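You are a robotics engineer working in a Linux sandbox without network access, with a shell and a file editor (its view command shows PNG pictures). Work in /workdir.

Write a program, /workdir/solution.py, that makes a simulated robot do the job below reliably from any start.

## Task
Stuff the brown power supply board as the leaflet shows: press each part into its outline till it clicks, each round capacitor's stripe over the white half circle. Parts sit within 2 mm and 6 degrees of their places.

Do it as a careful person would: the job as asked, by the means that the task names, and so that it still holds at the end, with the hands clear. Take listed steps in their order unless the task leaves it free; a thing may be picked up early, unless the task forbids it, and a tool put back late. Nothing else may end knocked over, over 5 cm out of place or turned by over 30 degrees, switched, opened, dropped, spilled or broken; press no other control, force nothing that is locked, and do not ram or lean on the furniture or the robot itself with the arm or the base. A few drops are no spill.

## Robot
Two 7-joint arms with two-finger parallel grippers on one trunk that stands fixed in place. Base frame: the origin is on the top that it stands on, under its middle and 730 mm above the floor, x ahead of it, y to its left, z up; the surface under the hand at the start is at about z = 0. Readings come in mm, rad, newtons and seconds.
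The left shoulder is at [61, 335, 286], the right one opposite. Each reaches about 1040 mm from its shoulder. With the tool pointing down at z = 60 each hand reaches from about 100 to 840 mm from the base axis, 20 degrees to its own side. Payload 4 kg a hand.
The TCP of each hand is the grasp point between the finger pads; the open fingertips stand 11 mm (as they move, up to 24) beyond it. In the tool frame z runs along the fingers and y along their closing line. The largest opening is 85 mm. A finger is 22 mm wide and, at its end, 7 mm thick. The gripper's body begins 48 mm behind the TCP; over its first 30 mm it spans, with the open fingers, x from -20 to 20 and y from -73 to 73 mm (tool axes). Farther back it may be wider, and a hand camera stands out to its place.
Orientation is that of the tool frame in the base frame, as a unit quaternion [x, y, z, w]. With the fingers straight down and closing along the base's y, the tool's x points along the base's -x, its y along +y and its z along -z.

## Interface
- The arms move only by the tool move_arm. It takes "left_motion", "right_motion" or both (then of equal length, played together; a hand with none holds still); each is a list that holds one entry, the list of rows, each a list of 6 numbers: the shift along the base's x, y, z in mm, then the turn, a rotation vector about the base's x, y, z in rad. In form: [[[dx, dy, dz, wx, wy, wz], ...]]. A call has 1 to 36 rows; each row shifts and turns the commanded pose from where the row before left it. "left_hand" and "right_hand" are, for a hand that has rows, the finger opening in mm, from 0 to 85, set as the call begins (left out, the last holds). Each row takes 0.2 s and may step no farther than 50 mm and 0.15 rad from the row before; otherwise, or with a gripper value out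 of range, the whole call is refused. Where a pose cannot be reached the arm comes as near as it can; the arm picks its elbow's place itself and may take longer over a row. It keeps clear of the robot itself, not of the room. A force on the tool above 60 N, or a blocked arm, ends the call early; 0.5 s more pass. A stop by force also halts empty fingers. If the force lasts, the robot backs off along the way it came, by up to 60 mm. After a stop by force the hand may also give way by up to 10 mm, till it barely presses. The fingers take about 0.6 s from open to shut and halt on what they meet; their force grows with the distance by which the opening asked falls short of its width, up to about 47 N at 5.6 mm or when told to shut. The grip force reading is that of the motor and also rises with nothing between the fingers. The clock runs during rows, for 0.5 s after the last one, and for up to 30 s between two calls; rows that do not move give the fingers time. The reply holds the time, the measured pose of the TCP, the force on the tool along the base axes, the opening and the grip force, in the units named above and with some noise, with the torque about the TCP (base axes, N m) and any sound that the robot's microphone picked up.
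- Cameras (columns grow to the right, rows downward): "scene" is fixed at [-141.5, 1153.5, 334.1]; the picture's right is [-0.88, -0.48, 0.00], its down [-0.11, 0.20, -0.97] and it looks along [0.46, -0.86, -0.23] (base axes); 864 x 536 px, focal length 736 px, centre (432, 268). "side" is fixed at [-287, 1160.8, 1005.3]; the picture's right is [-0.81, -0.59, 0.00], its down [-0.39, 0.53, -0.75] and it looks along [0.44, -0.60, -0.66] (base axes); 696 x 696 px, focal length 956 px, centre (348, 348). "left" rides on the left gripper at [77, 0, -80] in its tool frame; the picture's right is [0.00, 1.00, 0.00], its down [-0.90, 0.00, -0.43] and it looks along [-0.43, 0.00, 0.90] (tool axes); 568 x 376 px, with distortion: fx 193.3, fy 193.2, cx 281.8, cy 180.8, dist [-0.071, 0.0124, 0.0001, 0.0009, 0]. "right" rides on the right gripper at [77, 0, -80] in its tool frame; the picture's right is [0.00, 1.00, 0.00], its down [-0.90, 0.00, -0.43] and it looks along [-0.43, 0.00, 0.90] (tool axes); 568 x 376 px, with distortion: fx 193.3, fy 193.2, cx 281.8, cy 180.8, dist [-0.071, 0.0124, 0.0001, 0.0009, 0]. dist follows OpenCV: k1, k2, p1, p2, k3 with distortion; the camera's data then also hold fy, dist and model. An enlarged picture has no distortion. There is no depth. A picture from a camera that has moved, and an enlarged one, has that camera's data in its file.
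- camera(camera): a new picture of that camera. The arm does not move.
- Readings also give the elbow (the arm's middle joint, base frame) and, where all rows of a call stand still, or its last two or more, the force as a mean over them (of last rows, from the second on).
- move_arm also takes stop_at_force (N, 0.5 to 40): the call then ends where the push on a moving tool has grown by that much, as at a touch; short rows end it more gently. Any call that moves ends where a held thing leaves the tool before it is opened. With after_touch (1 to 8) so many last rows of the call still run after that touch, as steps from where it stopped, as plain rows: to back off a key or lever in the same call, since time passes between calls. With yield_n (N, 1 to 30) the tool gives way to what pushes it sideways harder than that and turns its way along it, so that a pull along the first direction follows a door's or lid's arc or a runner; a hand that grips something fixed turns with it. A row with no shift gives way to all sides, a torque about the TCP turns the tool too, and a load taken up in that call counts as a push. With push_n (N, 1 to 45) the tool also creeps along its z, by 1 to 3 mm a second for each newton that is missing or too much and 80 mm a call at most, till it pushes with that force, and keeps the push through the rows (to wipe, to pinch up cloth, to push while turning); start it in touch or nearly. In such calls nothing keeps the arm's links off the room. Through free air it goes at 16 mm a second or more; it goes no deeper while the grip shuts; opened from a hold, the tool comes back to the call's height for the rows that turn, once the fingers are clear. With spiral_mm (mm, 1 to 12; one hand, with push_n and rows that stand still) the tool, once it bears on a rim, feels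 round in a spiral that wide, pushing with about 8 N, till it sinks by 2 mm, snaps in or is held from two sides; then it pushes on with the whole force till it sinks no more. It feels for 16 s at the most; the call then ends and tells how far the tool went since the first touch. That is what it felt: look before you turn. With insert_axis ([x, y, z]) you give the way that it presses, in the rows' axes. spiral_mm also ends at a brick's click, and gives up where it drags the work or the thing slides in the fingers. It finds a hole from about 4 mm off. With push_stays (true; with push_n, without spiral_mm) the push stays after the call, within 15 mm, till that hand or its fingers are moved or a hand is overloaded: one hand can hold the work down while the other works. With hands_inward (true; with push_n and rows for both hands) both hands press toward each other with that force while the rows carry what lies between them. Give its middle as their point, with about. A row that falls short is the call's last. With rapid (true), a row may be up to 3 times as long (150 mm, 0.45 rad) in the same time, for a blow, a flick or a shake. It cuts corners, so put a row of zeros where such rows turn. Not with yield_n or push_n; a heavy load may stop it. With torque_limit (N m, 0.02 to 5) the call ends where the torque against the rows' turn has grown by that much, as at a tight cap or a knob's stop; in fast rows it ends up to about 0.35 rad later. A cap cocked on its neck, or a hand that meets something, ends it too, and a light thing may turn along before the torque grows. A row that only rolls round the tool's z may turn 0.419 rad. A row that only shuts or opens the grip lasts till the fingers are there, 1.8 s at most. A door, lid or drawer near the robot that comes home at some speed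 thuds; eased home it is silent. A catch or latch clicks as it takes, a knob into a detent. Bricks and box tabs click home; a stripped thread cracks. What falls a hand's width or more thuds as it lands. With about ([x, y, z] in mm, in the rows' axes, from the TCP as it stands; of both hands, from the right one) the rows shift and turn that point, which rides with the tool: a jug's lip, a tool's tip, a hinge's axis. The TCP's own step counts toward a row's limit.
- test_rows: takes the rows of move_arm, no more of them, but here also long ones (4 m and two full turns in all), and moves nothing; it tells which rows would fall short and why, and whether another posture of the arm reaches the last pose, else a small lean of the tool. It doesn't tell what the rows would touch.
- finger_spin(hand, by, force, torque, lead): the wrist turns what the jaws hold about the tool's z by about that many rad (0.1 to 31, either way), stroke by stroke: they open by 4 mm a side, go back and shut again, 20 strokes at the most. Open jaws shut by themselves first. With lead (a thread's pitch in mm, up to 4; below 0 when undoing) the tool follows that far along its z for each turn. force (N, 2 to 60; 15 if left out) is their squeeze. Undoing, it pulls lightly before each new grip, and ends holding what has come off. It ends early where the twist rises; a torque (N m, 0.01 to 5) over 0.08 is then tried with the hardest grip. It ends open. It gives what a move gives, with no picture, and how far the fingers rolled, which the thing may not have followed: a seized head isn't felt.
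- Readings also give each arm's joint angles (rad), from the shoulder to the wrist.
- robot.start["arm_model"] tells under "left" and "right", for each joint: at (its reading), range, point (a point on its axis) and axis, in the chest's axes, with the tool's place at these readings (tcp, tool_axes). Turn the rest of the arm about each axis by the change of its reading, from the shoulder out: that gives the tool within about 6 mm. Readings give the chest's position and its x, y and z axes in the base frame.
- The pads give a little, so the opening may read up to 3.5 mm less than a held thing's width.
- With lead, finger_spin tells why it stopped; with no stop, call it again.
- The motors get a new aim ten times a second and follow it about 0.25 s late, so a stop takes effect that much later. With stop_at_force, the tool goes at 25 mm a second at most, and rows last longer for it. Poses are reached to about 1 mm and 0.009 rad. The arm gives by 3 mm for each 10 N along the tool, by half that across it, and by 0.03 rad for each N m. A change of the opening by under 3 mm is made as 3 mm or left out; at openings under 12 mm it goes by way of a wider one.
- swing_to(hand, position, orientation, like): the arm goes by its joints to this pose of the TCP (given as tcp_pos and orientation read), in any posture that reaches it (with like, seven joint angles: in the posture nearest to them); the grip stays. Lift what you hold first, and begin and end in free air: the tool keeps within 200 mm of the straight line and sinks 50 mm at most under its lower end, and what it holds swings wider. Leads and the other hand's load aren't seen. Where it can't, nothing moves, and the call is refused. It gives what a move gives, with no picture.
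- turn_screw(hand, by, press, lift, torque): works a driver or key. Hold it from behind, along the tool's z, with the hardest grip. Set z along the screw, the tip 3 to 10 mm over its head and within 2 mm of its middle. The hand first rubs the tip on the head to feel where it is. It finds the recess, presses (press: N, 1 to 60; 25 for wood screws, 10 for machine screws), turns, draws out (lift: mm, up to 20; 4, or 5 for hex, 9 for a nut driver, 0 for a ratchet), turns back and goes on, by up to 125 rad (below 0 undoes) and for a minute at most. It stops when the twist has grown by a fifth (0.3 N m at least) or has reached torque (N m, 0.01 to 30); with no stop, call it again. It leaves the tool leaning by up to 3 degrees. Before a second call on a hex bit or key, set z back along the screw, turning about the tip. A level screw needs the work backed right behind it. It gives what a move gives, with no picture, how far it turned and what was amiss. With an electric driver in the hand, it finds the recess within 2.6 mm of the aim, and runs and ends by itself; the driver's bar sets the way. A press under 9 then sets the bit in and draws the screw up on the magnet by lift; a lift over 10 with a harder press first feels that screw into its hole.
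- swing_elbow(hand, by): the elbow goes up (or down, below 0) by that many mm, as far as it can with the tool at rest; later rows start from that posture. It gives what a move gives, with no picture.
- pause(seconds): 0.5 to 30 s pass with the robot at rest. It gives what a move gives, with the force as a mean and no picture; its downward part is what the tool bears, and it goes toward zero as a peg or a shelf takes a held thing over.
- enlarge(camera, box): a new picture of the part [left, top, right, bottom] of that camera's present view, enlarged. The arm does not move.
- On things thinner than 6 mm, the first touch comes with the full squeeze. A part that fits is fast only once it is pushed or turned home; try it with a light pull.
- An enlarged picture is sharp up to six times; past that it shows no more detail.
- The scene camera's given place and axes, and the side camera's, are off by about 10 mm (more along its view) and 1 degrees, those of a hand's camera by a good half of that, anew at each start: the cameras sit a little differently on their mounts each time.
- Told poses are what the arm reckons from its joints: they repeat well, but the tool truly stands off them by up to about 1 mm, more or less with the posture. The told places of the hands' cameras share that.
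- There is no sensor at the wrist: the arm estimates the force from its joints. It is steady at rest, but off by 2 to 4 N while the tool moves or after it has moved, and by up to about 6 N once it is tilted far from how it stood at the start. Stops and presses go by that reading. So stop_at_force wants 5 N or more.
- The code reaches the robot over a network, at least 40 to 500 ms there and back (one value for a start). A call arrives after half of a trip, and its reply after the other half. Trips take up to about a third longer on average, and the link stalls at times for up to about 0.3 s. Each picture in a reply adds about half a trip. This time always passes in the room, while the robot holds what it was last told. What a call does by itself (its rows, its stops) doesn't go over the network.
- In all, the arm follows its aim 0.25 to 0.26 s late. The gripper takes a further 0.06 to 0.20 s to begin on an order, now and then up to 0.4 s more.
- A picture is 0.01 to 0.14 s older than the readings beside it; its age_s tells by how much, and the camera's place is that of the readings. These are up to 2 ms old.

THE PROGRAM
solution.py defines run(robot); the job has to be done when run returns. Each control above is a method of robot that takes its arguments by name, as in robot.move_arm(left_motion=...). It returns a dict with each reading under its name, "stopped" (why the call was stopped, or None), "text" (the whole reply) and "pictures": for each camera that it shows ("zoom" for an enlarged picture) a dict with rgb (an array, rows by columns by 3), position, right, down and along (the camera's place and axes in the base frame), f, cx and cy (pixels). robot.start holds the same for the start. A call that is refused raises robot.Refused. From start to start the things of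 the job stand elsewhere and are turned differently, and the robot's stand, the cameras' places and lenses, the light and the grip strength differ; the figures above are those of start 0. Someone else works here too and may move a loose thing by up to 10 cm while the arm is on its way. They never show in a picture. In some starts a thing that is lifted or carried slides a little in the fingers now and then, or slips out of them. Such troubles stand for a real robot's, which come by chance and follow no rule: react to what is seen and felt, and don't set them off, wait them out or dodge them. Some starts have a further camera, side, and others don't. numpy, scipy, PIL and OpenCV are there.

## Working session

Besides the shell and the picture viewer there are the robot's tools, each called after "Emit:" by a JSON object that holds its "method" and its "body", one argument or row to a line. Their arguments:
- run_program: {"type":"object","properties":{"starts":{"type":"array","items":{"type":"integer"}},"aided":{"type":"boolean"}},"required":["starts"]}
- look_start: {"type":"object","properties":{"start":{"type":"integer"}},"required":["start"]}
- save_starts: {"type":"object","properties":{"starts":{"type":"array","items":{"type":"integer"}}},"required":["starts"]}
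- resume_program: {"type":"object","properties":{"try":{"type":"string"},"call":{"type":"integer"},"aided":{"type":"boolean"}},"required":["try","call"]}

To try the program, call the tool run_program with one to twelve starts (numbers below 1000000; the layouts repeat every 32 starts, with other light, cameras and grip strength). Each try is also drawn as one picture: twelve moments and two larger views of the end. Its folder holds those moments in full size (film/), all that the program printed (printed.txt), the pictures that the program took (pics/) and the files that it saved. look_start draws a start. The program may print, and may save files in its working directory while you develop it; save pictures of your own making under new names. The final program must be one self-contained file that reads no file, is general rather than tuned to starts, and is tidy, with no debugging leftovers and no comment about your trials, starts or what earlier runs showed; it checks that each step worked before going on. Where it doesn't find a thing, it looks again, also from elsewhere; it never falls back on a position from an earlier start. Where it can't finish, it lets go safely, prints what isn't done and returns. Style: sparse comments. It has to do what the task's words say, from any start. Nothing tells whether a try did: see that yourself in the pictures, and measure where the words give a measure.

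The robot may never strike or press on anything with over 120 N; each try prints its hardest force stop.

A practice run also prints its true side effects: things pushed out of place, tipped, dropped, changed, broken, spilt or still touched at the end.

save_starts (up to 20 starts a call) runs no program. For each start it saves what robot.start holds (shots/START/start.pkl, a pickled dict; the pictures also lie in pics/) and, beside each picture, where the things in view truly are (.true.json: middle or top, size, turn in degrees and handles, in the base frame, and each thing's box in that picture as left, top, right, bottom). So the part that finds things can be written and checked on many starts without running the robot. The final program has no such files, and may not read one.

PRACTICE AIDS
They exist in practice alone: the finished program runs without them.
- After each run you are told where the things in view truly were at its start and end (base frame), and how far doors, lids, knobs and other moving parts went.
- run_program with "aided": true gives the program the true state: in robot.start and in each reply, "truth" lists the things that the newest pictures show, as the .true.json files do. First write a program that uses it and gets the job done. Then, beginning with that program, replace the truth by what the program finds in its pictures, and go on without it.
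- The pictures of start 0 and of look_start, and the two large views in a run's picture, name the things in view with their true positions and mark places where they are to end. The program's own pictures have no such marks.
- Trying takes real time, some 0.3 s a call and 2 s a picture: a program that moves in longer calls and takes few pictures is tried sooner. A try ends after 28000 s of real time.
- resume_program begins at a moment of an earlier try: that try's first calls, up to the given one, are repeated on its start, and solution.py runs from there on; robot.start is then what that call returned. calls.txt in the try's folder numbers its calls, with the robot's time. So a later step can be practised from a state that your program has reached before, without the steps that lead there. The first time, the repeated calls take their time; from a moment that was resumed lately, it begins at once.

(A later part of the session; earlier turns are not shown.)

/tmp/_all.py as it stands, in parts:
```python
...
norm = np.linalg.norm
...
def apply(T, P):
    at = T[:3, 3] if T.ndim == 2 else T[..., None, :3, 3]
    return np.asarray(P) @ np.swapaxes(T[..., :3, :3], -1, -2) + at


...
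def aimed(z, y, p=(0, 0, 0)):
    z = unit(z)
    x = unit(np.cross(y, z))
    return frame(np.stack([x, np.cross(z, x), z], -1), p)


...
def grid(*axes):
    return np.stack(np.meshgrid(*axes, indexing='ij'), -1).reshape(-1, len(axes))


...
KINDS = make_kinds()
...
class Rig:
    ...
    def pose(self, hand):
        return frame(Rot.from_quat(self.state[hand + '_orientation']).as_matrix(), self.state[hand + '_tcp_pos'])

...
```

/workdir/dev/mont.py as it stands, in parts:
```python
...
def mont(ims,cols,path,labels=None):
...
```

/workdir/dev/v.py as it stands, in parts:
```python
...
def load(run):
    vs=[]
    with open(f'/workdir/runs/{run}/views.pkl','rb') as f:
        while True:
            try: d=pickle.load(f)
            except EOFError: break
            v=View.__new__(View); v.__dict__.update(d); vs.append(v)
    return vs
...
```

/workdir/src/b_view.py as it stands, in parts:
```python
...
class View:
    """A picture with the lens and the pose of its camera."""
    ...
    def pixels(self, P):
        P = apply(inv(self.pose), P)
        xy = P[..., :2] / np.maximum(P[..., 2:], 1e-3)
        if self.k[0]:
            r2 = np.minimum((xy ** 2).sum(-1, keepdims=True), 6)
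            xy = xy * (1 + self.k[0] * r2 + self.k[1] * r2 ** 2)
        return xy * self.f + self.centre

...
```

```bash
cd /workdir && cat src/d_rig.py src/e_board.py
```

```text
# The robot

MOUNT = aimed([-0.4305, 0, 0.9026], [-0.9026, 0, -0.4305], [77, 0, -80])
HAND_BALLS = np.array([(0, 0, 6, 24), (0, 22, -28, 28), (0, -22, -28, 28), (0, 42, -70, 33), (0, -42, -70, 33),
                       (0, 0, -115, 44), (81, 0, -98, 28), (-45, 0, -100, 27), (58, 24, -154, 32),
                       (58, -24, -154, 32)], float)
ARM_RADII = np.r_[np.full(7, 56), np.full(6, 48), np.full(4, 45)]
FRAME_SOLIDS = [Solid(46, 46, (0, 80), radius=46), Solid((-135, 68), 30, (76, 103)),
                Solid(17, 17, (0, 900), shift(-12, 0, 90) @ turn(Y, -14)),
                Solid(49, 49, (0, 230), shift(60, 330), 49), Solid(49, 49, (0, 230), shift(60, -330), 49)]
SWIVELS = np.array([0, 0.35, -0.35, 0.75, -0.75])


def fingertip(opening):
    return np.sqrt(57.5 ** 2 - (37 - (85.4 - opening) / 2) ** 2) - 33


def finger_solids(opening):
    tip, h = fingertip(opening), opening / 2
    return [Solid(x, (side * (h + near), side * (h + far)), (tip - top, tip - end))
            for x, near, far, top, end in [(11, 0, 7, 38, 0), (8, 7, 13.5, 40, 6), (14, 0, 33, 55, 38)]
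            for side in (1, -1)]


def hand_solids(opening):
    return finger_solids(opening) + [
        Solid(19, opening / 2 + 41 - 0.1 * opening, (-55, fingertip(opening) - 55)),
        Solid(20, 62 + 0.14 * opening, (-100, -55)), Solid(39, 39, (-260, -100), radius=39),
        Solid((62, 100), 17, (-116, -81)), Solid((36, 72), 10, (-126, -103)),
        Solid((-57, -33), 18, (-121, -81)), Solid((35, 81), 46, (-169, -139))]


def hand_points(opening):
    solids = hand_solids(opening)
    return (np.vstack([s.points(4) for s in solids[:4]]),
            np.vstack([s.points(10 if i < 4 else 19) for i, s in enumerate(solids[4:])]))


class Rig:
    """Moves the arms clear of the room and of each other, and takes pictures."""

    def __init__(self, robot):
        self.robot, self.state, self.heard = robot, robot.start, ''
        self.chain = {h: Chain(robot.start['arm_model'][h], robot.start['chest position']) for h in HANDS}
        self.mount = {h: MOUNT for h in HANDS}
        self.lens = {h: robot.start['pictures'][h] for h in HANDS}
        self.room = []
        self.rest = {h: self.chain[h].sign * [side * 0.75, 0.1, 0, 2.0, 0, 1.04, 0] for h, side in zip(HANDS, (1, -0.3))}

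    def pose(self, hand):
        return frame(Rot.from_quat(self.state[hand + '_orientation']).as_matrix(), self.state[hand + '_tcp_pos'])

    def joints(self, hand):
        return np.array(self.state[hand + '_joint angles'])

    def force(self, hand):
        return np.array(self.state[hand + '_contact_force'])

    def opening(self, hand):
        return self.state[hand + '_grip_width']

    def call(self, name, **arguments):
        self.state = getattr(self.robot, name)(**arguments)
        self.heard += ''.join(line for line in self.state['text'].lower().splitlines() if 'heard' in line)
        return self.state['stopped']

    def rows(self, hand, rows, opening=None, **options):
        if opening is not None:
            options[hand + '_hand'] = float(np.clip(opening, 0, 85))
        return self.call('move_arm', **{hand + '_motion': [np.asarray(rows, float).tolist()]}, **options)

    def step(self, hand, by, pace=40, rest=1, **options):
        by = np.r_[by, np.zeros(6 - len(by))]
        count = int(min(36 - rest, max(1, np.ceil(norm(by[:3]) / pace), np.ceil(norm(by[3:]) / 0.12))))
        return self.rows(hand, [by / count] * count + [np.zeros(6)] * rest, **options)

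    def line(self, hand, goal, pace=40, rest=1, **options):
        now = self.pose(hand)
        by = np.r_[goal[:3, 3] - now[:3, 3], rotvec(goal[:3, :3] @ now[:3, :3].T)]
        return self.step(hand, by, pace, rest, **options)

    def fingers(self, hand, opening, rest=4):
        return self.rows(hand, np.zeros((rest, 6)), opening)

    def balls(self, hand, Q):
        T, P, _ = self.chain[hand].forward(Q)
        links = [P[:, a, None] + np.linspace(0, 1, n, endpoint=last)[:, None] * (P[:, b] - P[:, a])[:, None]
                 for a, b, n, last in [(1, 3, 7, False), (3, 5, 6, False), (5, 6, 4, True)]]
        return np.concatenate(links + [apply(T, HAND_BALLS[:, :3])], 1), np.r_[ARM_RADII, HAND_BALLS[:, 3]]

    def gaps(self, hand, Q, other=None):
        """How far each posture keeps from the room, the robot and the other arm, by default in its rest."""
        P, r = self.balls(hand, Q)
        gap = (clearance(self.room + FRAME_SOLIDS, P[:, 2:], 120) - r[2:]).min(1)
        gap = np.minimum(gap, (norm(P[:, :5, None] - P[:, None, 13:], axis=3) - r[:5, None] - r[13:]).min((1, 2)))
        beside = self.balls(OTHER[hand], self.rest[OTHER[hand]] if other is None else other)[0][0]
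        return np.minimum(gap, (norm(P[:, :, None] - beside, axis=3) - r[:, None] - r).min((1, 2)) - 10)

    def postures(self, hand, goals, margin=12, other=None, travel=1.0):
        """The best posture for each goal, and its cost, which is infinite where there is none."""
        chain, goals = self.chain[hand], np.reshape(goals, (-1, 4, 4))
        Q = chain.guesses(goals, SWIVELS)
        cost = 2.5 * np.abs(SWIVELS).repeat(2) + np.tile([0, 2.5], len(SWIVELS))
        cost = cost + travel * np.abs(Q - self.joints(hand)).max(2)
        edge = np.minimum(Q - chain.low, chain.high - Q)
        cost = cost + 6 * np.maximum(0.35 - edge, 0).sum(2) + 4 * np.maximum(0.3 - np.abs(Q[..., 5]), 0)
        i, j = np.nonzero(edge.min(2) > 0.03)
        fine = np.zeros(cost.shape, bool)
        if len(i):
            Q[i, j], ok = chain.solve(goals[i], Q[i, j], rounds=7)
            fine[i, j] = ok & (self.gaps(hand, Q[i, j], other) > margin)
        cost[~fine] = np.inf
        return Q[np.arange(len(Q)), cost.argmin(1)], cost.min(1)

    def follow(self, hand, q, goal):
        """The postures on a straight line of the tool from a posture to a goal, or None if it can't follow it."""
        chain = self.chain[hand]
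        begin = chain.forward(q)[0][0]
        far, angle = apart(begin, goal)
        path = [q]
        for T in between(begin, goal, np.linspace(0, 1, int(max(far / 30, angle / 10)) + 2)[1:]):
            q, ok = chain.solve(T, path[-1], margin=0.04, rounds=8)
            if not ok[0]:
                return None
            path.append(q[0])

    def route(self, hand, goal, margin=22):
        chain, start, other = self.chain[hand], self.joints(hand), self.joints(OTHER[hand])
        ends = np.array([start, goal])
        slack = np.minimum(self.gaps(hand, ends, other) - 4, margin)

        def free(a, b):
            Q = np.linspace(a, b, int(np.abs(a - b).max() / 0.05) + 3)
            away = np.abs(Q[:, None] - ends).max(2)
            return (self.gaps(hand, Q, other) > np.minimum((slack + 40 * away).min(1), margin)).all()

        if free(start, goal):
            return [goal]
        seeds = np.repeat([start, goal, ends.mean(0)], 4, 0)
        raised = chain.forward(seeds)[0]
        raised[:, :3, 3] += np.tile([(0, 0, 50), (0, 0, 130), (-60, 0, 220), (60, 0, 220)], (3, 1))
        nodes = np.vstack([ends, chain.solve(raised, seeds)[0]])
        for spread in (0, 0.3, 0.6):
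            more = nodes[RANDOM.integers(len(nodes), size=int(spread * 80))]
            more = np.clip(more + RANDOM.normal(0, spread, more.shape), chain.low + 0.1, chain.high - 0.1)
            nodes = np.vstack([nodes, more])
            nodes = nodes[(np.arange(len(nodes)) < 2) | (self.gaps(hand, nodes, other) > slack.min())]
            length, checked = norm(nodes[:, None] - nodes, axis=2) + 0.5, set()
            for _ in range(120):
                total, before = dijkstra(length, indices=0, return_predecessors=True)
                if np.isinf(total[1]):
                    break
                way = [1]
                while way[0]:
                    way.insert(0, before[way[0]])
                for edge in zip(way, way[1:]):
                    if edge not in checked and not free(*nodes[list(edge)]):
                        length[edge] = 0
                        break
                    checked.add(edge)
                else:
                    return list(nodes[way[1:]])
        return None

    def swing(self, hand, goal, depth=0):
        chain, start = self.chain[hand], self.joints(hand)
        path = chain.forward(np.linspace(start, goal, 15))[0]
        P = path[:, :3, 3]
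        wide = P[[0, -1], 2].min() - P[:, 2].min() > 25 or norm(P - np.linspace(P[0], P[-1], 15), axis=1).max() > 130
        if not wide or depth > 2:
            try:
                return self.call('swing_to', hand=hand, position=P[-1].tolist(), like=goal.tolist(),
                                 orientation=Rot.from_matrix(path[-1, :3, :3]).as_quat().tolist())
            except self.robot.Refused as refusal:
                debug('refused', hand, start, goal, refusal)
                if depth > 1:
                    return next(filter(None, (self.line(hand, T, rest=0) for T in path[2::4])), None)
        return self.swing(hand, (start + goal) / 2, depth + 1) or self.swing(hand, goal, depth + 1)

    def make_room(self, hand, Q):
        """Sends the other arm to its rest if it stands in the way of these postures."""
        other = OTHER[hand]
        if (self.gaps(hand, Q, self.joints(other)) < np.minimum(self.gaps(hand, Q), 45) - 1).any():
            self.travel(other, self.rest[other], shove=False)

    def travel(self, hand, q, shove=True):
        """Goes to a posture through free air."""
        goal = self.chain[hand].forward(q)[0][0]
        if np.abs(q - self.joints(hand)).max() < 0.02:
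            return
        if shove:
            self.make_room(hand, np.linspace(self.joints(hand), q, 12)[2:])
        way = self.route(hand, q)
        if way is None:
            raise Trouble(f'the {hand} arm finds no free way')
        for posture in way:
            stopped = self.swing(hand, posture)
            if stopped:
                raise Trouble(f'the {hand} arm was stopped: {stopped}')
        far, angle = apart(self.pose(hand), goal)
        if far > 8 or angle > 3:
            raise Trouble(f'the {hand} arm fell short')

    def reach(self, hand, goals, extra=0, other=None):
        """Goes to the cheapest of some poses, and tells which."""
        Q, cost = self.postures(hand, goals, other=other)
        cost = cost + extra
        best = np.argmin(cost)
        if np.isinf(cost[best]):
            raise Trouble(f'the {hand} arm does not reach there')
        self.travel(hand, Q[best], shove=other is None)
        return best

    def viewpoints(self, hand, target, sights, distance, rolls=range(0, 360, 30)):
        """Tool poses from which the hand's camera looks at a point along given lines of sight."""
        sights = unit(np.reshape(sights, (-1, 3)))
        cameras = aimed(sights, X + 0.3 * Y, target - distance * sights)
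        return (cameras[:, None] @ turn(Z, np.array(rolls)) @ turn(X, -14) @ inv(self.mount[hand])).reshape(-1, 4, 4)

    def picture(self, hand, box=None):
        reply = self.robot.camera(camera=hand) if box is None else self.robot.enlarge(camera=hand, box=box)
        data = reply['pictures'][hand if box is None else 'zoom']
        axes = Rot.from_matrix(np.stack([data['right'], data['down'], data['along']], 1)).as_matrix()
        tool = frame(axes @ MOUNT[:3, :3].T, self.pose(hand)[:3, 3])
        view = View(data['rgb'], data['f'], (data['cx'], data['cy']), tool @ self.mount[hand], data.get('dist'))
        view.hand, view.tool, view.opening = hand, tool, self.opening(hand)
        view.balls = [self.balls(h, self.joints(h)) for h in HANDS]
        record(view, reply)
        return view

    def close_ups(self, hand, P, zoom=6):
        """Enlarged pictures that together cover some points."""
        lens = self.lens[hand]
        wide = View(lens['rgb'], lens['f'], (lens['cx'], lens['cy']), self.pose(hand) @ self.mount[hand], lens.get('dist'))
        size = np.array(wide.rgb.shape[1::-1])
        pixels, half = np.clip(wide.pixels(P), 0, size), size / zoom / 2
        spans = []
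        for low, high, h, limit in zip(pixels.min(0), pixels.max(0), half, size):
            count = int(np.ceil((high - low - 0.15 * h) / (1.85 * h)))
            middles = np.linspace(low + h, high - h, count) if count > 1 else [(low + high) / 2]
            spans.append(np.clip(middles, h, limit - h))
        return [self.picture(hand, [int(round(v)) for v in (*(m - half), *(m + half))]) for m in grid(*spans)]


# The board, and the cameras' mounts as measured on its holes

BOARD_SIZE, BOARD_TOP = np.array([250, 170]), 30.3


def slant(bearings, tilts):
    """Directions that lean from straight down, in degrees."""
    a, b = np.radians(grid(np.atleast_1d(bearings), np.atleast_1d(tilts))).T
    return np.stack([np.cos(a) * np.sin(b), np.sin(a) * np.sin(b), -np.cos(b)], 1)


def board_outline(view):
    xs, ys = np.arange(50, 700, 2.0), np.arange(-500, 900, 2.0)
    image, seen = view.flat(shift(z=BOARD_TOP), xs, ys)
    r, g, b = np.log(image + 8.0).transpose(2, 0, 1)
    mask = (seen & (r - g > 0.08) & (r - g < 0.65) & (g - b > 0.28)).astype('u1')
    mask = cv2.morphologyEx(mask, cv2.MORPH_CLOSE, np.ones((3, 3)))
    mask = cv2.drawContours(mask, cv2.findContours(mask, cv2.RETR_EXTERNAL, cv2.CHAIN_APPROX_SIMPLE)[0], -1, 1, -1)
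    mask = cv2.morphologyEx(mask, cv2.MORPH_OPEN, cv2.getStructuringElement(cv2.MORPH_ELLIPSE, (29, 29)))
    for contour in cv2.findContours(mask, cv2.RETR_EXTERNAL, cv2.CHAIN_APPROX_SIMPLE)[0]:
        corners = cv2.boxPoints(cv2.minAreaRect(contour))[:, ::-1] * 2 + [xs[0], ys[0]]
        long, short = sorted(np.diff(corners[:3], axis=0), key=norm, reverse=True)
        if np.allclose([norm(long), norm(short)], BOARD_SIZE, rtol=0.13) and 4 * cv2.contourArea(contour) > 0.7 * BOARD_SIZE.prod():
            return aimed(Z, np.r_[short * np.sign(short[0]), 0], np.r_[corners.mean(0), BOARD_TOP])
    return None


def dark_holes(view, board, step=0.25, half=8):
    """Where the picture shows dark dots in light rings, on the board's plane."""
    xs, ys = np.arange(-160, 160, step), np.arange(-120, 120, step)
    image, seen = view.flat(board, xs, ys)
    blue = image[..., 2].astype('f4')
    radius = norm(np.mgrid[-half:half + 1, -half:half + 1], axis=0) * step
    disc = radius < 1.8
    pattern = cv2.GaussianBlur((radius > 1.15).astype('f4'), (0, 0), 1.2)
    pattern, disc = (pattern - pattern[disc].mean()) * disc, (disc / disc.sum()).astype('f4')
    spread = np.sqrt(np.maximum(cv2.filter2D(blue ** 2, -1, disc) - cv2.filter2D(blue, -1, disc) ** 2, 0) + 20)
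    match = cv2.filter2D(blue, -1, pattern / norm(pattern)) / spread * np.sqrt(disc.max())
    match *= cv2.erode(seen.astype('u1'), np.ones((21, 21)), borderValue=0)
    i, j = np.nonzero((match == cv2.dilate(match, np.ones((11, 11)))) & (match > 0.68))
    fine = [vertex(match[i - a, j - b], match[i, j], match[i + a, j + b]) for a, b in ((1, 0), (0, 1))]
    return np.c_[xs[i] + fine[0] * step, ys[j] + fine[1] * step]


def match_holes(view, board):
    """Pairs the board's holes with pixels."""
    dots = dark_holes(view, board)
    best, guesses = (np.zeros((0, 3)), np.zeros((0, 2))), []
    if len(dots) < 8:
        return best
    for scale in np.arange(0.86, 1.15, 0.02):
        scaled = (dots - dots.mean(0)) * scale + dots.mean(0)
        shifts = (HOLES[:, None, :2] - scaled).reshape(-1, 2)
        shifts = shifts[norm(shifts, axis=1) < 45]
        votes = (norm(shifts[:, None] - shifts, axis=2) < 2.2).sum(1)
        guesses += [(votes[i], scaled + shifts[i]) for i in np.argsort(-votes)[:2]]
    for _, moved in sorted(guesses, key=lambda g: -g[0])[:6]:
        for tolerance in (2.4, 2.2, 1.8, 1.2, 0.8):
            gap = norm(moved[:, None] - HOLES[:, :2], axis=2)
            near, close = gap.argmin(1), gap.min(1) < tolerance
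            if close.sum() < 8:
                break
            A = np.c_[dots, np.ones(len(dots))]
            moved = A @ np.linalg.lstsq(A[close], HOLES[near[close], :2], rcond=None)[0]
        if close.sum() >= max(8, len(best[0]) + 1):
            best = HOLES[near[close]], view.pixels(apply(board, np.c_[dots, np.zeros(len(dots))][close]))
    return best


def adjust(stations, board):
    """The mounts of the cameras and the pose of the board that best explain the holes seen."""
    scale = np.r_[np.ones(3), np.full(3, 0.01)]
    start = frame(board[:3, :3], np.r_[board[:2, 3], BOARD_TOP])
    prior = np.r_[[12, 12, 12, 1.5, 1.5, 1.5] * 2, 30, 30, 0.4, 0.1, 0.1, 10, [0.3, 0.3, 0.3, 0.05, 0.05, 0.05] * len(stations)]

    def unpack(v):
        v = v.reshape(-1, 6) * scale
        return {h: nudged(MOUNT, v[i]) for i, h in enumerate(HANDS)}, nudged(start, v[2]), v[3:]

    def errors(v):
        mounts, board, offsets = unpack(v)
        out = [v / prior]
        for station, offset in zip(stations, offsets):
            for view, holes, pixels in station:
                view.pose = nudged(view.tool, offset) @ mounts[view.hand]
                miss = (view.pixels(apply(board, holes)) - pixels).ravel() / 0.35
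                out.append(miss / (1 + miss ** 2 / 4) ** 0.25)
        return np.concatenate(out)

    result = least_squares(errors, np.zeros(len(prior)), max_nfev=12)
    debug('adjust', [sum(len(s[1]) for s in st) for st in stations], 'rms', np.sqrt(np.mean(result.fun[len(prior):] ** 2)) * 0.35, result.x[:18], np.abs(result.x[18:]).reshape(-1, 6).max(0))
    return unpack(result.x)[:2]


def find_board(rig):
    for hand, x, y in [('left', 340, 350), ('left', 340, 520), ('left', 340, 180), ('right', 340, 0), ('right', 340, -200)]:
        rig.fingers(hand, 85, rest=1)
        rig.reach(hand, rig.viewpoints(hand, np.array([x, y, 0]), -Z, 430))
        board = board_outline(rig.picture(hand))
        if board is not None:
            return board
    raise Trouble('the board was not found')


def calibrate(rig, board):
    stations = []
    for hand in HANDS:
        rig.fingers(hand, 85, rest=1)
        patch = apply(board, grid([-115 if hand == 'left' else -30, 110], [-62, 62], [0]))
        poses = rig.viewpoints(hand, patch.mean(0), np.r_[[-Z], slant(range(0, 360, 45), [25, 42])], 260)
        poses = poses[poses[:, 2, 3] > 150]
        used, good = [], 0
        while good < 3:
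            if len(used) > 7:
                raise Trouble(f'the {hand} camera does not make out the holes of the board')
            novelty = [np.minimum(norm(rotvec(poses[:, :3, :3] @ T[:3, :3].T), axis=1), 1.5)
                       + 2 * np.minimum(norm(poses[:, :3, 2] - T[:3, 2], axis=1), 0.6) for T in used]
            used.append(poses[rig.reach(hand, poses, -4 * np.min(novelty, 0) if used else 0)])
            rig.call('pause', seconds=0.5)
            views = rig.close_ups(hand, patch, zoom=4)
            if not stations:
                board = max((board, board @ turn(Z, 180)), key=lambda B: sum(len(match_holes(v, B)[0]) for v in views))
            station = [(v, *match_holes(v, board)) for v in views]
            if sum(len(s[1]) for s in station) >= 14:
                stations.append([s for s in station if len(s[1])])
                good += 1
                if good != 2:
                    rig.mount, board = adjust(stations, board)
    return board
```

```bash
cd /workdir && cat build.sh dev/hooks.py dev/v.py dev/run_survey.py dev/run_models.py dev/base1.py dev/base2.py; ls runs tmp; nproc; free -g
```

```text
#!/bin/sh
cd /workdir; cat src/[a-z]_*.py dev/hooks.py $1 > solution.py; python3 -c "import ast;ast.parse(open('solution.py').read())"


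import time as _time, pickle as _pickle
_LOG = open('log.txt', 'w')
_VIEWS = []
_TAG = ['']
np.set_printoptions(suppress=True, precision=2, linewidth=200)


def debug(*a):
    print(*a, file=_LOG, flush=True)


def record(view, reply):
    d = dict(view.__dict__); d['truth'] = reply.get('truth'); d['tag'] = _TAG[0]
    with open('views.pkl', 'ab') as f:
        _pickle.dump(d, f)
import sys,os,glob,pickle,time
_src=''.join(open(f).read() for f in sorted(glob.glob('/workdir/src/[a-z]_*.py')))
open('/tmp/_all.py','w').write(_src)
exec(compile(_src,'/tmp/_all.py','exec'))
sys.path.insert(0,'/workdir/dev')
from mont import mont
np.set_printoptions(suppress=True,precision=2,linewidth=200)
def debug(*a): print(*a)
def record(*a): pass
def load(run):
    vs=[]
    with open(f'/workdir/runs/{run}/views.pkl','rb') as f:
        while True:
            try: d=pickle.load(f)
            except EOFError: break
            v=View.__new__(View); v.__dict__.update(d); vs.append(v)
    return vs
def cal(run): return pickle.load(open(f'/workdir/runs/{run}/cal.pkl','rb'))
def upright(v,size=376,gamma=.7):
    d=v.pixels(v.pose[:3,3]+v.pose[:3,:3]@np.r_[(np.array([284,188])-v.centre)/v.f,1]*170+[[0,0,0],[0,0,10]]); d=d[1]-d[0]
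    a=np.degrees(np.arctan2(d[0],-d[1])) if norm(d)>8 else 0
    M=cv2.getRotationMatrix2D((284,188),a,size/376); M[0,2]-=284-size/2; M[1,2]-=188-size/2
    return M
def draw(v,shape,T,size=376,gamma=.7,zoom=1,col=(0,0,255),center=None):
    P=apply(T,shape.middle) if center is None else center
    eye=v.pose[:3,3]; far=norm(P-eye); sc=size/(2*shape.reach+10)*zoom
    C=View(None,sc*far,(size/2,size/2),aimed(P-eye,-Z+0.05*v.pose[:3,1],eye))
    st=(np.arange(size)-size/2)/C.f; rays=grid(st,st,[1])[:,[1,0,2]].reshape(size,size,3)@C.pose[:3,:3].T
    im=cv2.remap(v.rgb,v.pixels(eye+rays).astype('f4'),None,cv2.INTER_CUBIC); im=np.ascontiguousarray((255*(im[...,::-1]/255)**gamma).astype('u1'))
    e=shape.aspect((eye-P)@T[:3,:3],30)[1]
    for p in C.pixels(apply(T,e[:,:3])): cv2.circle(im,(int(p[0]*16),int(p[1]*16)),12,col,-1,cv2.LINE_AA,4)
    return im
def lying(kind,c,yaw,tilt=90):
    R=turn(Z,yaw)@turn(X,tilt)@(turn(Z,90) if kind.round else np.eye(4))
    return shift(*c)@R@shift(*-(kind.middle-[0,0,2]))


def run(robot):
    rig = Rig(robot)
    rig.room = [Solid(3000, 3000, (-100, 60)), Solid((0, 400), 2000, (0, 320), shift(490) @ turn(Y, 31)), Solid((715, 900), 2000, (0, 2000))]
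    t = _time.process_time()
    _TAG[0] = 'find'
    board = find_board(rig)
    debug('board', board[:3, 3], board[:3, 0], rig.state['time'])
    _TAG[0] = 'cal'
    board = calibrate(rig, board)
    debug('board', board[:3, 3], board[:3, 0], rig.state['time'], _time.process_time() - t)
    _pickle.dump(dict(mount=rig.mount, board=board), open('cal.pkl', 'wb'))
    k = 0
    for hand, spots in [('right', [(210, 60), (500, 40), (520, -200), (240, -190)]), ('left', [(230, 240), (500, 260), (520, 500), (480, 680), (170, 680), (220, 480)])]:
        for x, y in spots:
            _TAG[0] = 'survey %d' % k; k += 1
            try:
                P = np.array([x, y, 0.])
                sights = np.r_[[-Z], slant(range(0, 360, 45), [10, 20])]
                poses = rig.viewpoints(hand, P, sights, 400)
                i = rig.reach(hand, poses, np.repeat(12 * np.hypot(*sights.T[:2]), 12))
                rig.call('pause', seconds=0.5)
                rig.picture(hand)
                C = rig.pose(hand) @ rig.mount[hand]
                R = aimed(-Z, C[:3, 1], P)
                n = len(rig.close_ups(hand, apply(R, grid([-225, 225], [-150, 165], [0])), zoom=4))
                debug(hand, x, y, sights[i // 12], C[:3, 3], C[:3, 1], rig.joints(hand), n, rig.state['time'])
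            except Trouble as e:
                debug('trouble', hand, x, y, e)
    debug('cpu', _time.process_time() - t)


def run(robot):
    rig = Rig(robot)
    c = _pickle.load(open('/workdir/runs/013_start0/cal.pkl', 'rb')); rig.mount = c['mount']; _pickle.dump(c, open('cal.pkl', 'wb'))
    rig.room = [Solid(3000, 3000, (-100, 18)), Solid((230, 410), (175, 445), (0, 34)), Solid((0, 400), (-20, 420), (0, 320), shift(515) @ turn(Y, 31)), Solid((0, 400), (-800, -330), (0, 320), shift(515) @ turn(Y, 31)), Solid((735, 900), 2000, (0, 2000)), Solid((200, 450), (-600, -290), (0, 130))]
    for hand, name, P, yaw in [('right', 'short', (471, 91, 5), 161), ('right', 'black', (307, 121, 6), 84), ('right', 'green', (186, 123, 8), 1), ('right', 'sink', (365, 139, 8), -86),
                         ('left', 'teal', (444, 198, 10), 122), ('left', 'brown', (425, 245, 12), 0), ('left', 'large', (146, 224, 17), 108), ('left', 'choke', (438, 411, 9), 97), ('left', 'choke', (341, 456, 17), -172), ('left', 'relay', (475, 388, 8), -77),
                         ('left', 'red', (474, 250, 6), 77), ('left', 'long', (501, 638, 5), -60), ('left', 'yellow', (159, 610, 6), -60), ('left', 'sink', (185, 520, 8), 0)]:
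        P = np.array(P, float)
        for k, s in enumerate(np.r_[[-Z], slant(yaw + np.array([20, 110, 200, 290]), [48])]):
            for h in (hand, OTHER[hand]):
                try:
                    rig.reach(h, rig.viewpoints(h, P, s, 190 if name in ('sink', 'brown', 'large') else 165))
                except Trouble as e:
                    debug(name, k, h, e); continue
                _TAG[0] = '%s %d' % (name, k)
                rig.call('pause', seconds=0.5)
                rig.close_ups(h, P[None])
                break
import time, pickle
class B:
    def __init__(s, robot, start=None):
        s.robot=robot; s.r=robot.start; s.out={}
        st=start or robot.start
        s.chain={h:Chain(st['arm_model'][h], np.array(st['chest position'])) for h in ('left','right')}
        s.cams=st['pictures']; s.cmd={}
    def T(s,h): return frame(Rot.from_quat(s.r[h+'_orientation']).as_matrix(), s.r[h+'_tcp_pos'])
    def q(s,h): return np.array(s.r[h+'_joint angles'])
    def rep(s,h,tag=''):
        r=s.r; print(tag,'t',r['time'],h,r[h+'_tcp_pos'],'F',r[h+'_contact_force'],'M',r[h+'_moment'],'w',r[h+'_grip_width'],r[h+'_gripper_force'],'stop',r['stopped'],'|',s.extra())
    def extra(s):
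        return ' / '.join(l for l in s.r['text'].split('\n') if not l.startswith(('left','right','chest','time')))
    def go(s, h, G, step=40, still=2, **kw):
        T=s.T(h); d=G[:3,3]-T[:3,3]; w=rotvec(G[:3,:3]@T[:3,:3].T)
        n = int(max(1, np.ceil(np.linalg.norm(d)/step), np.ceil(np.linalg.norm(w)/0.14)))
        rows = [list(map(float, list(d/n)+list(w/n)))]*n + [[0]*6]*still
        s.r = s.robot.move_arm(**{h+'_motion':[rows]}, **kw)
        E=inv(G)@s.T(h)
        if s.r['stopped'] or np.linalg.norm(E[:3,3])>2: s.rep(h,'go short %s'%np.round(G[:3,3]))
        return s.r
    def rel(s,h,d,n=1,still=0,w=(0,0,0),**kw):
        rows=[[float(v)/n for v in list(d)+list(w)]]*n+[[0]*6]*still
        s.r = s.robot.move_arm(**{h+'_motion':[rows]}, **kw); return s.r
    def swing(s,h,G,seed=None):
        c=s.chain[h]; q0=s.q(h)
        rng=np.random.default_rng(0)
        seeds=np.array([q0 if seed is None else seed]*24); seeds[1:]+=rng.normal(0,0.7,(23,7)); seeds=np.clip(seeds,c.lo,c.hi)
        Q,ok=c.solve([G]*24,seeds)
        _,P,_=c.forward(Q)
        cost=np.abs(Q-(q0 if seed is None else seed)).sum(1)+100*~ok+np.maximum(0,500-P[:,3,2])/50
        q=Q[cost.argmin()]
        t0=s.r['time']; t=time.time()
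        try:
            s.r=s.robot.swing_to(hand=h,position=G[:3,3].tolist(),orientation=Rot.from_matrix(G[:3,:3]).as_quat().tolist(),like=q.tolist())
        except s.robot.Refused as e:
            print('REFUSED',h,np.round(G[:3,3]),ok[cost.argmin()],np.round(q,2),e); return False
        E=inv(G)@s.T(h)
        print('swing',h,np.round(G[:3,3]),'dq',np.abs(q-q0).max().round(2),'dt',round(s.r['time']-t0,1),'real',round(time.time()-t,1),'err',E[:3,3].round(1),rotvec(E[:3,:3]).round(3),'q',s.q(h),'qerr',np.abs(s.q(h)-q).max().round(3),s.r['stopped'],s.extra())
        return True
    def grip(s,h,w,n=4):
        s.r = s.robot.move_arm(**{h+'_motion':[[[0]*6]*n], h+'_hand':w}); return s.r
    def cam(s,h,key=None):
        r=s.robot.camera(camera=h); c=r['pictures'][h]; c['state']={k:v for k,v in s.r.items() if k not in('pictures','arm_model')}; c['cam']=h; c['truth']=r.get('truth')
        if key: s.out[key]=c
        return c
    def zoom(s, h, P, half=31, key=None):
        cam=dict(s.cams[h]); H,W=cam['rgb'].shape[:2]
        if h in ('left','right'):
            C=s.T(h)@MOUNT; cam.update(position=C[:3,3],right=C[:3,0],down=C[:3,1],along=C[:3,2])
        d = np.array(P)-cam['position']
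        x = d@cam['right']/(d@cam['along']); y = d@cam['down']/(d@cam['along'])
        k = cam.get('dist',[0,0]); r2=x*x+y*y; sc=1+k[0]*r2+k[1]*r2*r2
        u = cam['f']*x*sc+cam['cx']; v = cam['f']*y*sc+cam['cy']
        hw=half*W/H
        u=min(max(u,hw),W-hw); v=min(max(v,half),H-half)
        r=s.robot.enlarge(camera=h, box=[int(u-hw),int(v-half),int(u+hw),int(v+half)])
        c=r['pictures']['zoom']; c['state']={k:v for k,v in s.r.items() if k not in('pictures','arm_model')}; c['cam']=h; c['truth']=r.get('truth'); c['keys']=list(r)
        if key: s.out[key]=c
        return c
    def save(s): pickle.dump(s.out, open('pics.pkl','wb'))
_a=np.radians(25.5)
MOUNT=tool([-np.sin(_a),0,np.cos(_a)],np.array([-np.cos(_a),0,-np.sin(_a)]),[77,0,-80])
def look(P,dist,az,el,roll=0):
    az,el,roll=np.radians([az,el,roll])
    d=np.array([np.cos(az)*np.cos(el),np.sin(az)*np.cos(el),-np.sin(el)])
    C=tool(d,np.array([np.cos(az)*np.sin(el),np.sin(az)*np.sin(el),np.cos(el)]),np.array(P)-dist*d)@frame(rot([0,0,roll]))
    return C@inv(MOUNT)
DOWN=np.diag([-1.,1,-1])
BOARD=frame(rot([0,0,0.0003]),[320.83,309.64,30.38])@frame(rot([0,0,-np.pi/2]))
def tip(w): return 11+np.sqrt(57.5**2-(37-(85.4-w)/2)**2)-44
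def lying(c,yaw,H):
    a=np.radians(yaw); x=np.array([np.cos(a),np.sin(a),0]); y=np.array([0,0,1.]); z=np.cross(x,y)
    return frame(np.stack([x,y,z],1),np.array(c)-z*(H/2-5))
def shift(x=0,y=0,z=0): return frame(None,[x,y,z])
def up(T,z): return shift(z=z)@T
def handover(b,P,W,Tk,Hb,name,hold=5.,depth=1.,HP=(330,-40,100),deep=None):
    GR=tool([0,-1,0],np.array([1.,0,0]),[0,-Tk/2+depth+tip(W),hold-11])
    if GR[2,0]>0: GR=GR@frame(rot([0,0,np.pi]))
    G=P@GR
    b.grip('right',W+12,1)
    b.go('right',up(b.T('right'),30));b.swing('right',up(G,80)) or b.go('right',up(G,80))
    b.go('right',up(G,15)); b.go('right',G,step=8); b.rep('right','at')
    b.grip('right',0); b.rep('right','gripped')
    b.go('right',up(G,80))
    a=np.radians(50); zR=np.array([0,np.sin(a),-np.cos(a)]); Z=np.array([0,np.cos(a),np.sin(a)])
    PH=frame(np.stack([np.cross(-zR,Z),-zR,Z],1),HP)
    b.go('right',up(PH@GR,30))
    b.go('right',PH@GR)
    GL=tool([0,0,-1],np.array([0,-1.,0]),[0,0,(deep or hold+1)+tip(Tk)])
    b.grip('left',Tk+8,1)
    b.go('left',up(PH@shift(z=50)@GL,40),step=30);b.go('left',PH@shift(z=50)@GL)
    b.go('left',PH@shift(z=20)@GL)
    b.zoom('right',HP,45,name+' R0'); b.zoom('left',HP,45,name+' L0')
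    b.go('left',PH@GL,step=5); b.rep('left','in')
    b.grip('left',0); b.rep('left','closed'); b.rep('right')
    b.grip('right',W+14); b.rep('left','released')
    b.zoom('right',HP,45,name+' R2'); b.zoom('left',HP,45,name+' L2')
    b.go('right',PH@shift(y=60)@GR)
    return GL

def insert(b,S,GL,name,off=(0,0),fmax=32,release=True,W=10):
    G=S@shift(*off)@GL
    b.go('left',up(G,9),step=10); b.go('left',up(G,7))
    b.zoom('left',S[:3,3],45,name+' above')
    for i in range(22):
        b.rel('left',[0,0,-1],still=2); r=b.r
        print(name,off,i,(inv(S)@b.T('left')@inv(GL))[:3,3].round(1),r['left_contact_force'],r['left_grip_width'],b.extra())
        if b.r['left_contact_force'][2]>fmax or 'click' in r['text']: break
    b.zoom('left',S[:3,3],45,name+' in')
    return 'click' in r['text']
def over(b,S,GL):
    T=b.T('left'); b.go('left',up(T,50)); G=S@GL
    b.go('left',up(G,100),step=30); b.go('left',up(G,20),step=20)
def leave(b,S,name,w):
    for i in range(4):
        b.rel('left',[0,0,3],still=2); b.rep('left','pull')
        if b.r['left_contact_force'][2]<-2.5: break
    b.grip('left',w); b.rel('left',[0,0,30],still=3)
    c=b.zoom('left',S[:3,3],45,name+' after'); print([t for t in c['truth'] if np.linalg.norm(t['centre']-S[:3,3])<30], S[:3,3])
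    b.rel('left',[0,0,80],n=2)
runs:
002_start1
003_start0
004_start0
005_start0
006_start0
007_start0
008_start0
009_start0
010_start0
011_start0
011_start1
011_start3
012_start0
013_start0
014_start1
014_start10
014_start2
014_start3
014_start4
014_start5
014_start6
014_start7
014_start8
014_start9
015_start0
016_start0

tmp:
a.png
b.png
c.png
cal0.pkl
fit0.pkl
holes.npy
m0.png
m1.png
2
               total        used        free      shared  buff/cache   available
Mem:               3           0           3           0           0           3
Swap:              0           0           0
```

View /workdir/start0/pics/000_side.png

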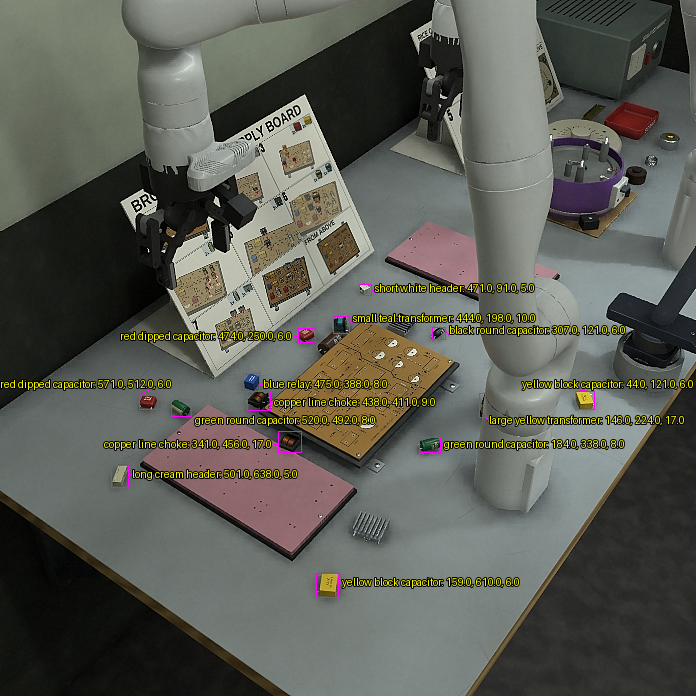

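View /workdir/start0/pics/000_scene.png

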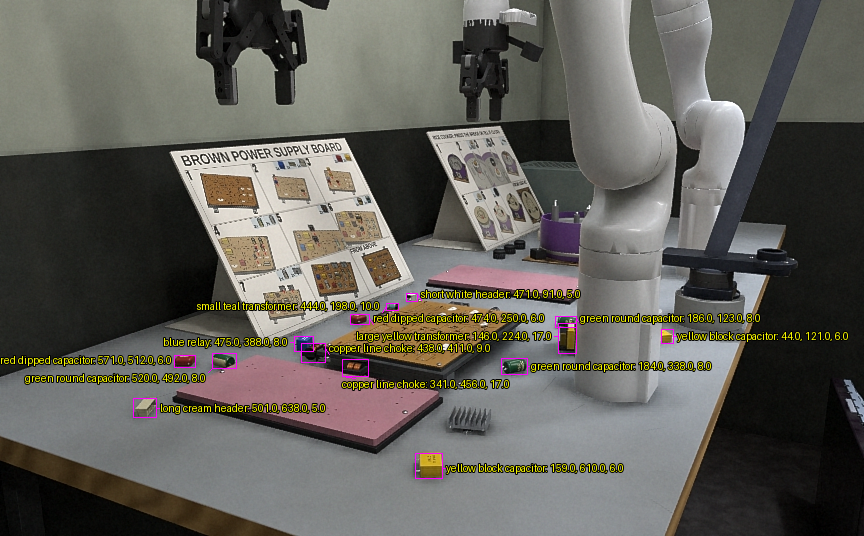

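```bash
cd /workdir && cat > /tmp/t.py <<'E'
exec(open('dev/v.py').read())
F=pickle.load(open('tmp/fit0.pkl','rb'))
print(type(F)); 
for k,v in (F.items() if isinstance(F,dict) else enumerate(F)): print(k, type(v), [getattr(x,'shape',x) if not isinstance(x,list) else len(x) for x in v] if isinstance(v,(tuple,list)) else v[:3,3])
vs=load('016_start0'); print([(v.tag,v.hand) for v in vs])
for t in vs[0].truth: print(t)
E
python3 /tmp/t.py; cat dev/mont.py; cat shots/0/pics/000_side.true.json | head -c 1500
```

```text
<class 'dict'>
short <class 'tuple'> [(4, 4), 4]
black <class 'tuple'> [(4, 4), 5]
green <class 'tuple'> [(4, 4), 4]
sink <class 'tuple'> [(4, 4), 5]
teal <class 'tuple'> [(4, 4), 4]
brown <class 'tuple'> [(4, 4), 4]
large <class 'tuple'> [(4, 4), 4]
choke <class 'tuple'> [(4, 4), 5]
relay <class 'tuple'> [(4, 4), 4]
red <class 'tuple'> [(4, 4), 4]
long <class 'tuple'> [(4, 4), 4]
yellow <class 'tuple'> [(4, 4), 4]
[('short 0', 'right'), ('short 2', 'left'), ('short 3', 'right'), ('short 4', 'right'), ('black 0', 'right'), ('black 1', 'right'), ('black 2', 'right'), ('black 3', 'right'), ('black 4', 'right'), ('green 0', 'right'), ('green 1', 'right'), ('green 2', 'right'), ('green 3', 'right'), ('sink 0', 'right'), ('sink 1', 'right'), ('sink 2', 'right'), ('sink 3', 'right'), ('sink 4', 'left'), ('teal 0', 'left'), ('teal 2', 'left'), ('teal 3', 'left'), ('teal 4', 'left'), ('brown 0', 'left'), ('brown 1', 'left'), ('brown 2', 'left'), ('brown 4', 'left'), ('large 0', 'left'), ('large 1', 'left'), ('large 2', 'left'), ('large 4', 'right'), ('choke 0', 'left'), ('choke 1', 'left'), ('choke 2', 'left'), ('choke 3', 'left'), ('choke 4', 'right'), ('choke 0', 'left'), ('choke 1', 'left'), ('choke 2', 'left'), ('choke 3', 'right'), ('choke 4', 'left'), ('relay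 0', 'left'), ('relay 1', 'left'), ('relay 2', 'left'), ('relay 4', 'left'), ('red 0', 'left'), ('red 1', 'left'), ('red 3', 'left'), ('red 4', 'left'), ('long 0', 'left'), ('long 1', 'left'), ('long 2', 'left'), ('long 3', 'left'), ('yellow 0', 'left'), ('yellow 1', 'left'), ('yellow 3', 'left'), ('yellow 4', 'left'), ('sink 0', 'left'), ('sink 1', 'left'), ('sink 2', 'left'), ('sink 3', 'left'), ('sink 4', 'left')]
{'name': 'short white header', 'centre': [471.0, 91.0, 5.0], 'size': [14.0, 10.0, 16.0], 'yaw': 161.0, 'tilt': 90, 'foot_top_z': [0.0, 10.0]}
{'name': 'long cream header', 'centre': [501.0, 638.0, 5.0], 'size': [30.0, 10.0, 16.0], 'yaw': -60.0, 'tilt': 90, 'foot_top_z': [0.0, 10.0]}
{'name': 'blue relay', 'centre': [475.0, 388.0, 8.0], 'size': [19.0, 16.0, 20.0], 'yaw': -77.0, 'tilt': 90, 'foot_top_z': [0.0, 16.0]}
{'name': 'yellow block capacitor', 'centre': [44.0, 121.0, 6.0], 'size': [26.0, 12.0, 24.0], 'yaw': 131.0, 'tilt': 90, 'foot_top_z': [0.0, 12.0]}
{'name': 'yellow block capacitor', 'centre': [159.0, 610.0, 6.0], 'size': [26.0, 12.0, 24.0], 'yaw': -60.0, 'tilt': 90, 'foot_top_z': [0.0, 12.0]}
{'name': 'red dipped capacitor', 'centre': [571.0, 512.0, 6.0], 'size': [23.0, 12.0, 24.0], 'yaw': 27.0, 'tilt': 90, 'foot_top_z': [0.0, 12.0]}
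{'name': 'red dipped capacitor', 'centre': [474.0, 250.0, 6.0], 'size': [23.0, 12.0, 24.0], 'yaw': 77.0, 'tilt': 90, 'foot_top_z': [0.0, 12.0]}
{'name': 'black round capacitor', 'centre': [658.0, -79.0, 6.0], 'size': [12.0, 12.0, 24.0], 'yaw': 160.0, 'tilt': 90, 'foot_top_z': [0.0, 13.0]}
{'name': 'black round capacitor', 'centre': [307.0, 121.0, 6.0], 'size': [12.0, 12.0, 24.0], 'yaw': 84.0, 'tilt': 90, 'foot_top_z': [0.0, 13.0]}
{'name': 'green round capacitor', 'centre': [184.0, 338.0, 8.0], 'size': [16.0, 16.0, 30.0], 'yaw': 54.0, 'tilt': 90, 'foot_top_z': [0.0, 16.0]}
{'name': 'green round capacitor', 'centre': [520.0, 492.0, 8.0], 'size': [16.0, 16.0, 30.0], 'yaw': 177.0, 'tilt': 90, 'foot_top_z': [0.0, 16.0]}
{'name': 'green round capacitor', 'centre': [186.0, 123.0, 8.0], 'size': [16.0, 16.0, 30.0], 'yaw': 1.0, 'tilt': 90, 'foot_top_z': [0.0, 16.0]}
{'name': 'copper line choke', 'centre': [341.0, 456.0, 17.0], 'size': [25.0, 18.0, 28.0], 'yaw': -172.0, 'tilt': 88, 'foot_top_z': [7.0, 26.0]}
{'name': 'copper line choke', 'centre': [438.0, 411.0, 9.0], 'size': [25.0, 18.0, 28.0], 'yaw': 97.0, 'tilt': 92, 'foot_top_z': [-1.0, 18.0]}
{'name': 'small teal transformer', 'centre': [444.0, 198.0, 10.0], 'size': [21.0, 20.0, 24.0], 'yaw': 122.0, 'tilt': 95, 'foot_top_z': [-1.0, 21.0]}
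{'name': 'large yellow transformer', 'centre': [146.0, 224.0, 17.0], 'size': [35.0, 32.0, 34.0], 'yaw': 108.0, 'tilt': 0, 'foot_top_z': [0.0, 35.0]}
import sys,cv2,numpy as np,pickle
def mont(ims,cols,path,labels=None):
    h=max(i.shape[0] for i in ims); w=max(i.shape[1] for i in ims)
    rows=(len(ims)+cols-1)//cols
    M=np.zeros((rows*h,cols*w,3),np.uint8)
    for k,i in enumerate(ims):
        y,x=k//cols*h,k%cols*w
        M[y:y+i.shape[0],x:x+i.shape[1]]=i if i.ndim==3 else i[...,None]
        if labels: cv2.putText(M,str(labels[k]),(x+4,y+14),0,0.45,(0,255,255),1,cv2.LINE_AA)
    cv2.imwrite(path,M)
if __name__=='__main__':
    o=pickle.load(open(sys.argv[1],'rb')); cols=int(sys.argv[2]); crop=int(sys.argv[3]) if len(sys.argv)>3 else 0
    sc=float(sys.argv[4]) if len(sys.argv)>4 else 1
    pat=sys.argv[5] if len(sys.argv)>5 else ''
    import re
    ks=[k for k in o if isinstance(o[k],dict) and 'rgb' in o[k] and re.search(pat,k)]
    ims=[]
    for k in ks:
        i=o[k]['rgb'][:,:,::-1].copy()
        if crop: c=i.shape[1]//2; i=i[:,c-crop:c+crop]
        if o[k].get('cam','left') in('left','right'): i=cv2.rotate(i,cv2.ROTATE_180)
        if sc!=1: i=cv2.resize(i,None,fx=sc,fy=sc,interpolation=cv2.INTER_AREA)
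        ims.append(i)
    mont(ims,cols,'/workdir/tmp/a.png',ks)
{"time_s": 0.0, "things": [{"name": "short white header", "centre": [471.0, 91.0, 5.0], "size": [14.0, 10.0, 16.0], "yaw": 161.0, "tilt": 90, "foot_top_z": [0.0, 10.0], "box": [359, 284, 371, 295]}, {"name": "long cream header", "centre": [501.0, 638.0, 5.0], "size": [30.0, 10.0, 16.0], "yaw": -60.0, "tilt": 90, "foot_top_z": [0.0, 10.0], "box": [111, 465, 128, 487]}, {"name": "blue relay", "centre": [475.0, 388.0, 8.0], "size": [19.0, 16.0, 20.0], "yaw": -77.0, "tilt": 90, "foot_top_z": [0.0, 16.0], "box": [243, 373, 259, 391]}, {"name": "yellow block capacitor", "centre": [44.0, 121.0, 6.0], "size": [26.0, 12.0, 24.0], "yaw": 131.0, "tilt": 90, "foot_top_z": [0.0, 12.0], "box": [575, 391, 594, 409]}, {"name": "yellow block capacitor", "centre": [159.0, 610.0, 6.0], "size": [26.0, 12.0, 24.0], "yaw": -60.0, "tilt": 90, "foot_top_z": [0.0, 12.0], "box": [316, 573, 338, 597]}, {"name": "red dipped capacitor", "centre": [571.0, 512.0, 6.0], "size": [23.0, 12.0, 24.0], "yaw": 27.0, "tilt": 90, "foot_top_z": [0.0, 12.0], "box": [139, 395, 157, 409]}, {"name": "red dipped capacitor", "centre": [474.0, 250.0, 6.0], "size": [23.0, 12.0, 24.0], "yaw": 77.0, "tilt": 90, "foot_top_z": [0.0, 12.0], "box": [298, 328, 315, 342]}, {"name": "black round capacitor", "centre": [658.0, -79.0, 6.0], "size": [12.0, 12.0, 24.0], "yaw": 160.0, "tilt": 90, "foot_top_z": [0.0, 13.0]}, {"name": "black round capacitor", "centre": [307.0, 121.0, 6.0], "size": [12.0, 12.0, 24.0], "yaw": 84.0, "tilt": 90
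```

```bash
cd /workdir && cat > /tmp/t.py <<'E'
exec(open('dev/v.py').read())
F=pickle.load(open('tmp/fit0.pkl','rb'))
vs=load('016_start0')
def crop(v,shape,T,size=300,gamma=.7):
    P=apply(T,shape.middle)
    eye=v.pose[:3,3]; far=norm(P-eye); sc=size/(2*shape.reach+8)
    C=View(None,sc*far,(size/2,size/2),aimed(P-eye,-Z+0.05*v.pose[:3,1],eye))
    st=(np.arange(size)-size/2)/C.f; rays=grid(st,st,[1])[:,[1,0,2]].reshape(size,size,3)@C.pose[:3,:3].T
    im=cv2.remap(v.rgb,v.pixels(eye+rays).astype('f4'),None,cv2.INTER_CUBIC); return np.ascontiguousarray((255*(im[...,::-1]/255)**gamma).astype('u1'))
print(F['short'][1])
ims=[]
for k in ['large','teal','choke','sink']:
    T,idx=F[k]
    for i in idx[:4]: ims.append(crop(vs[i] if np.isscalar(i) else i,KINDS[k],T,360))
mont(ims,4,'tmp/a.png')
E
python3 /tmp/t.py
```

```text
[0, 1, 2, 3]
```

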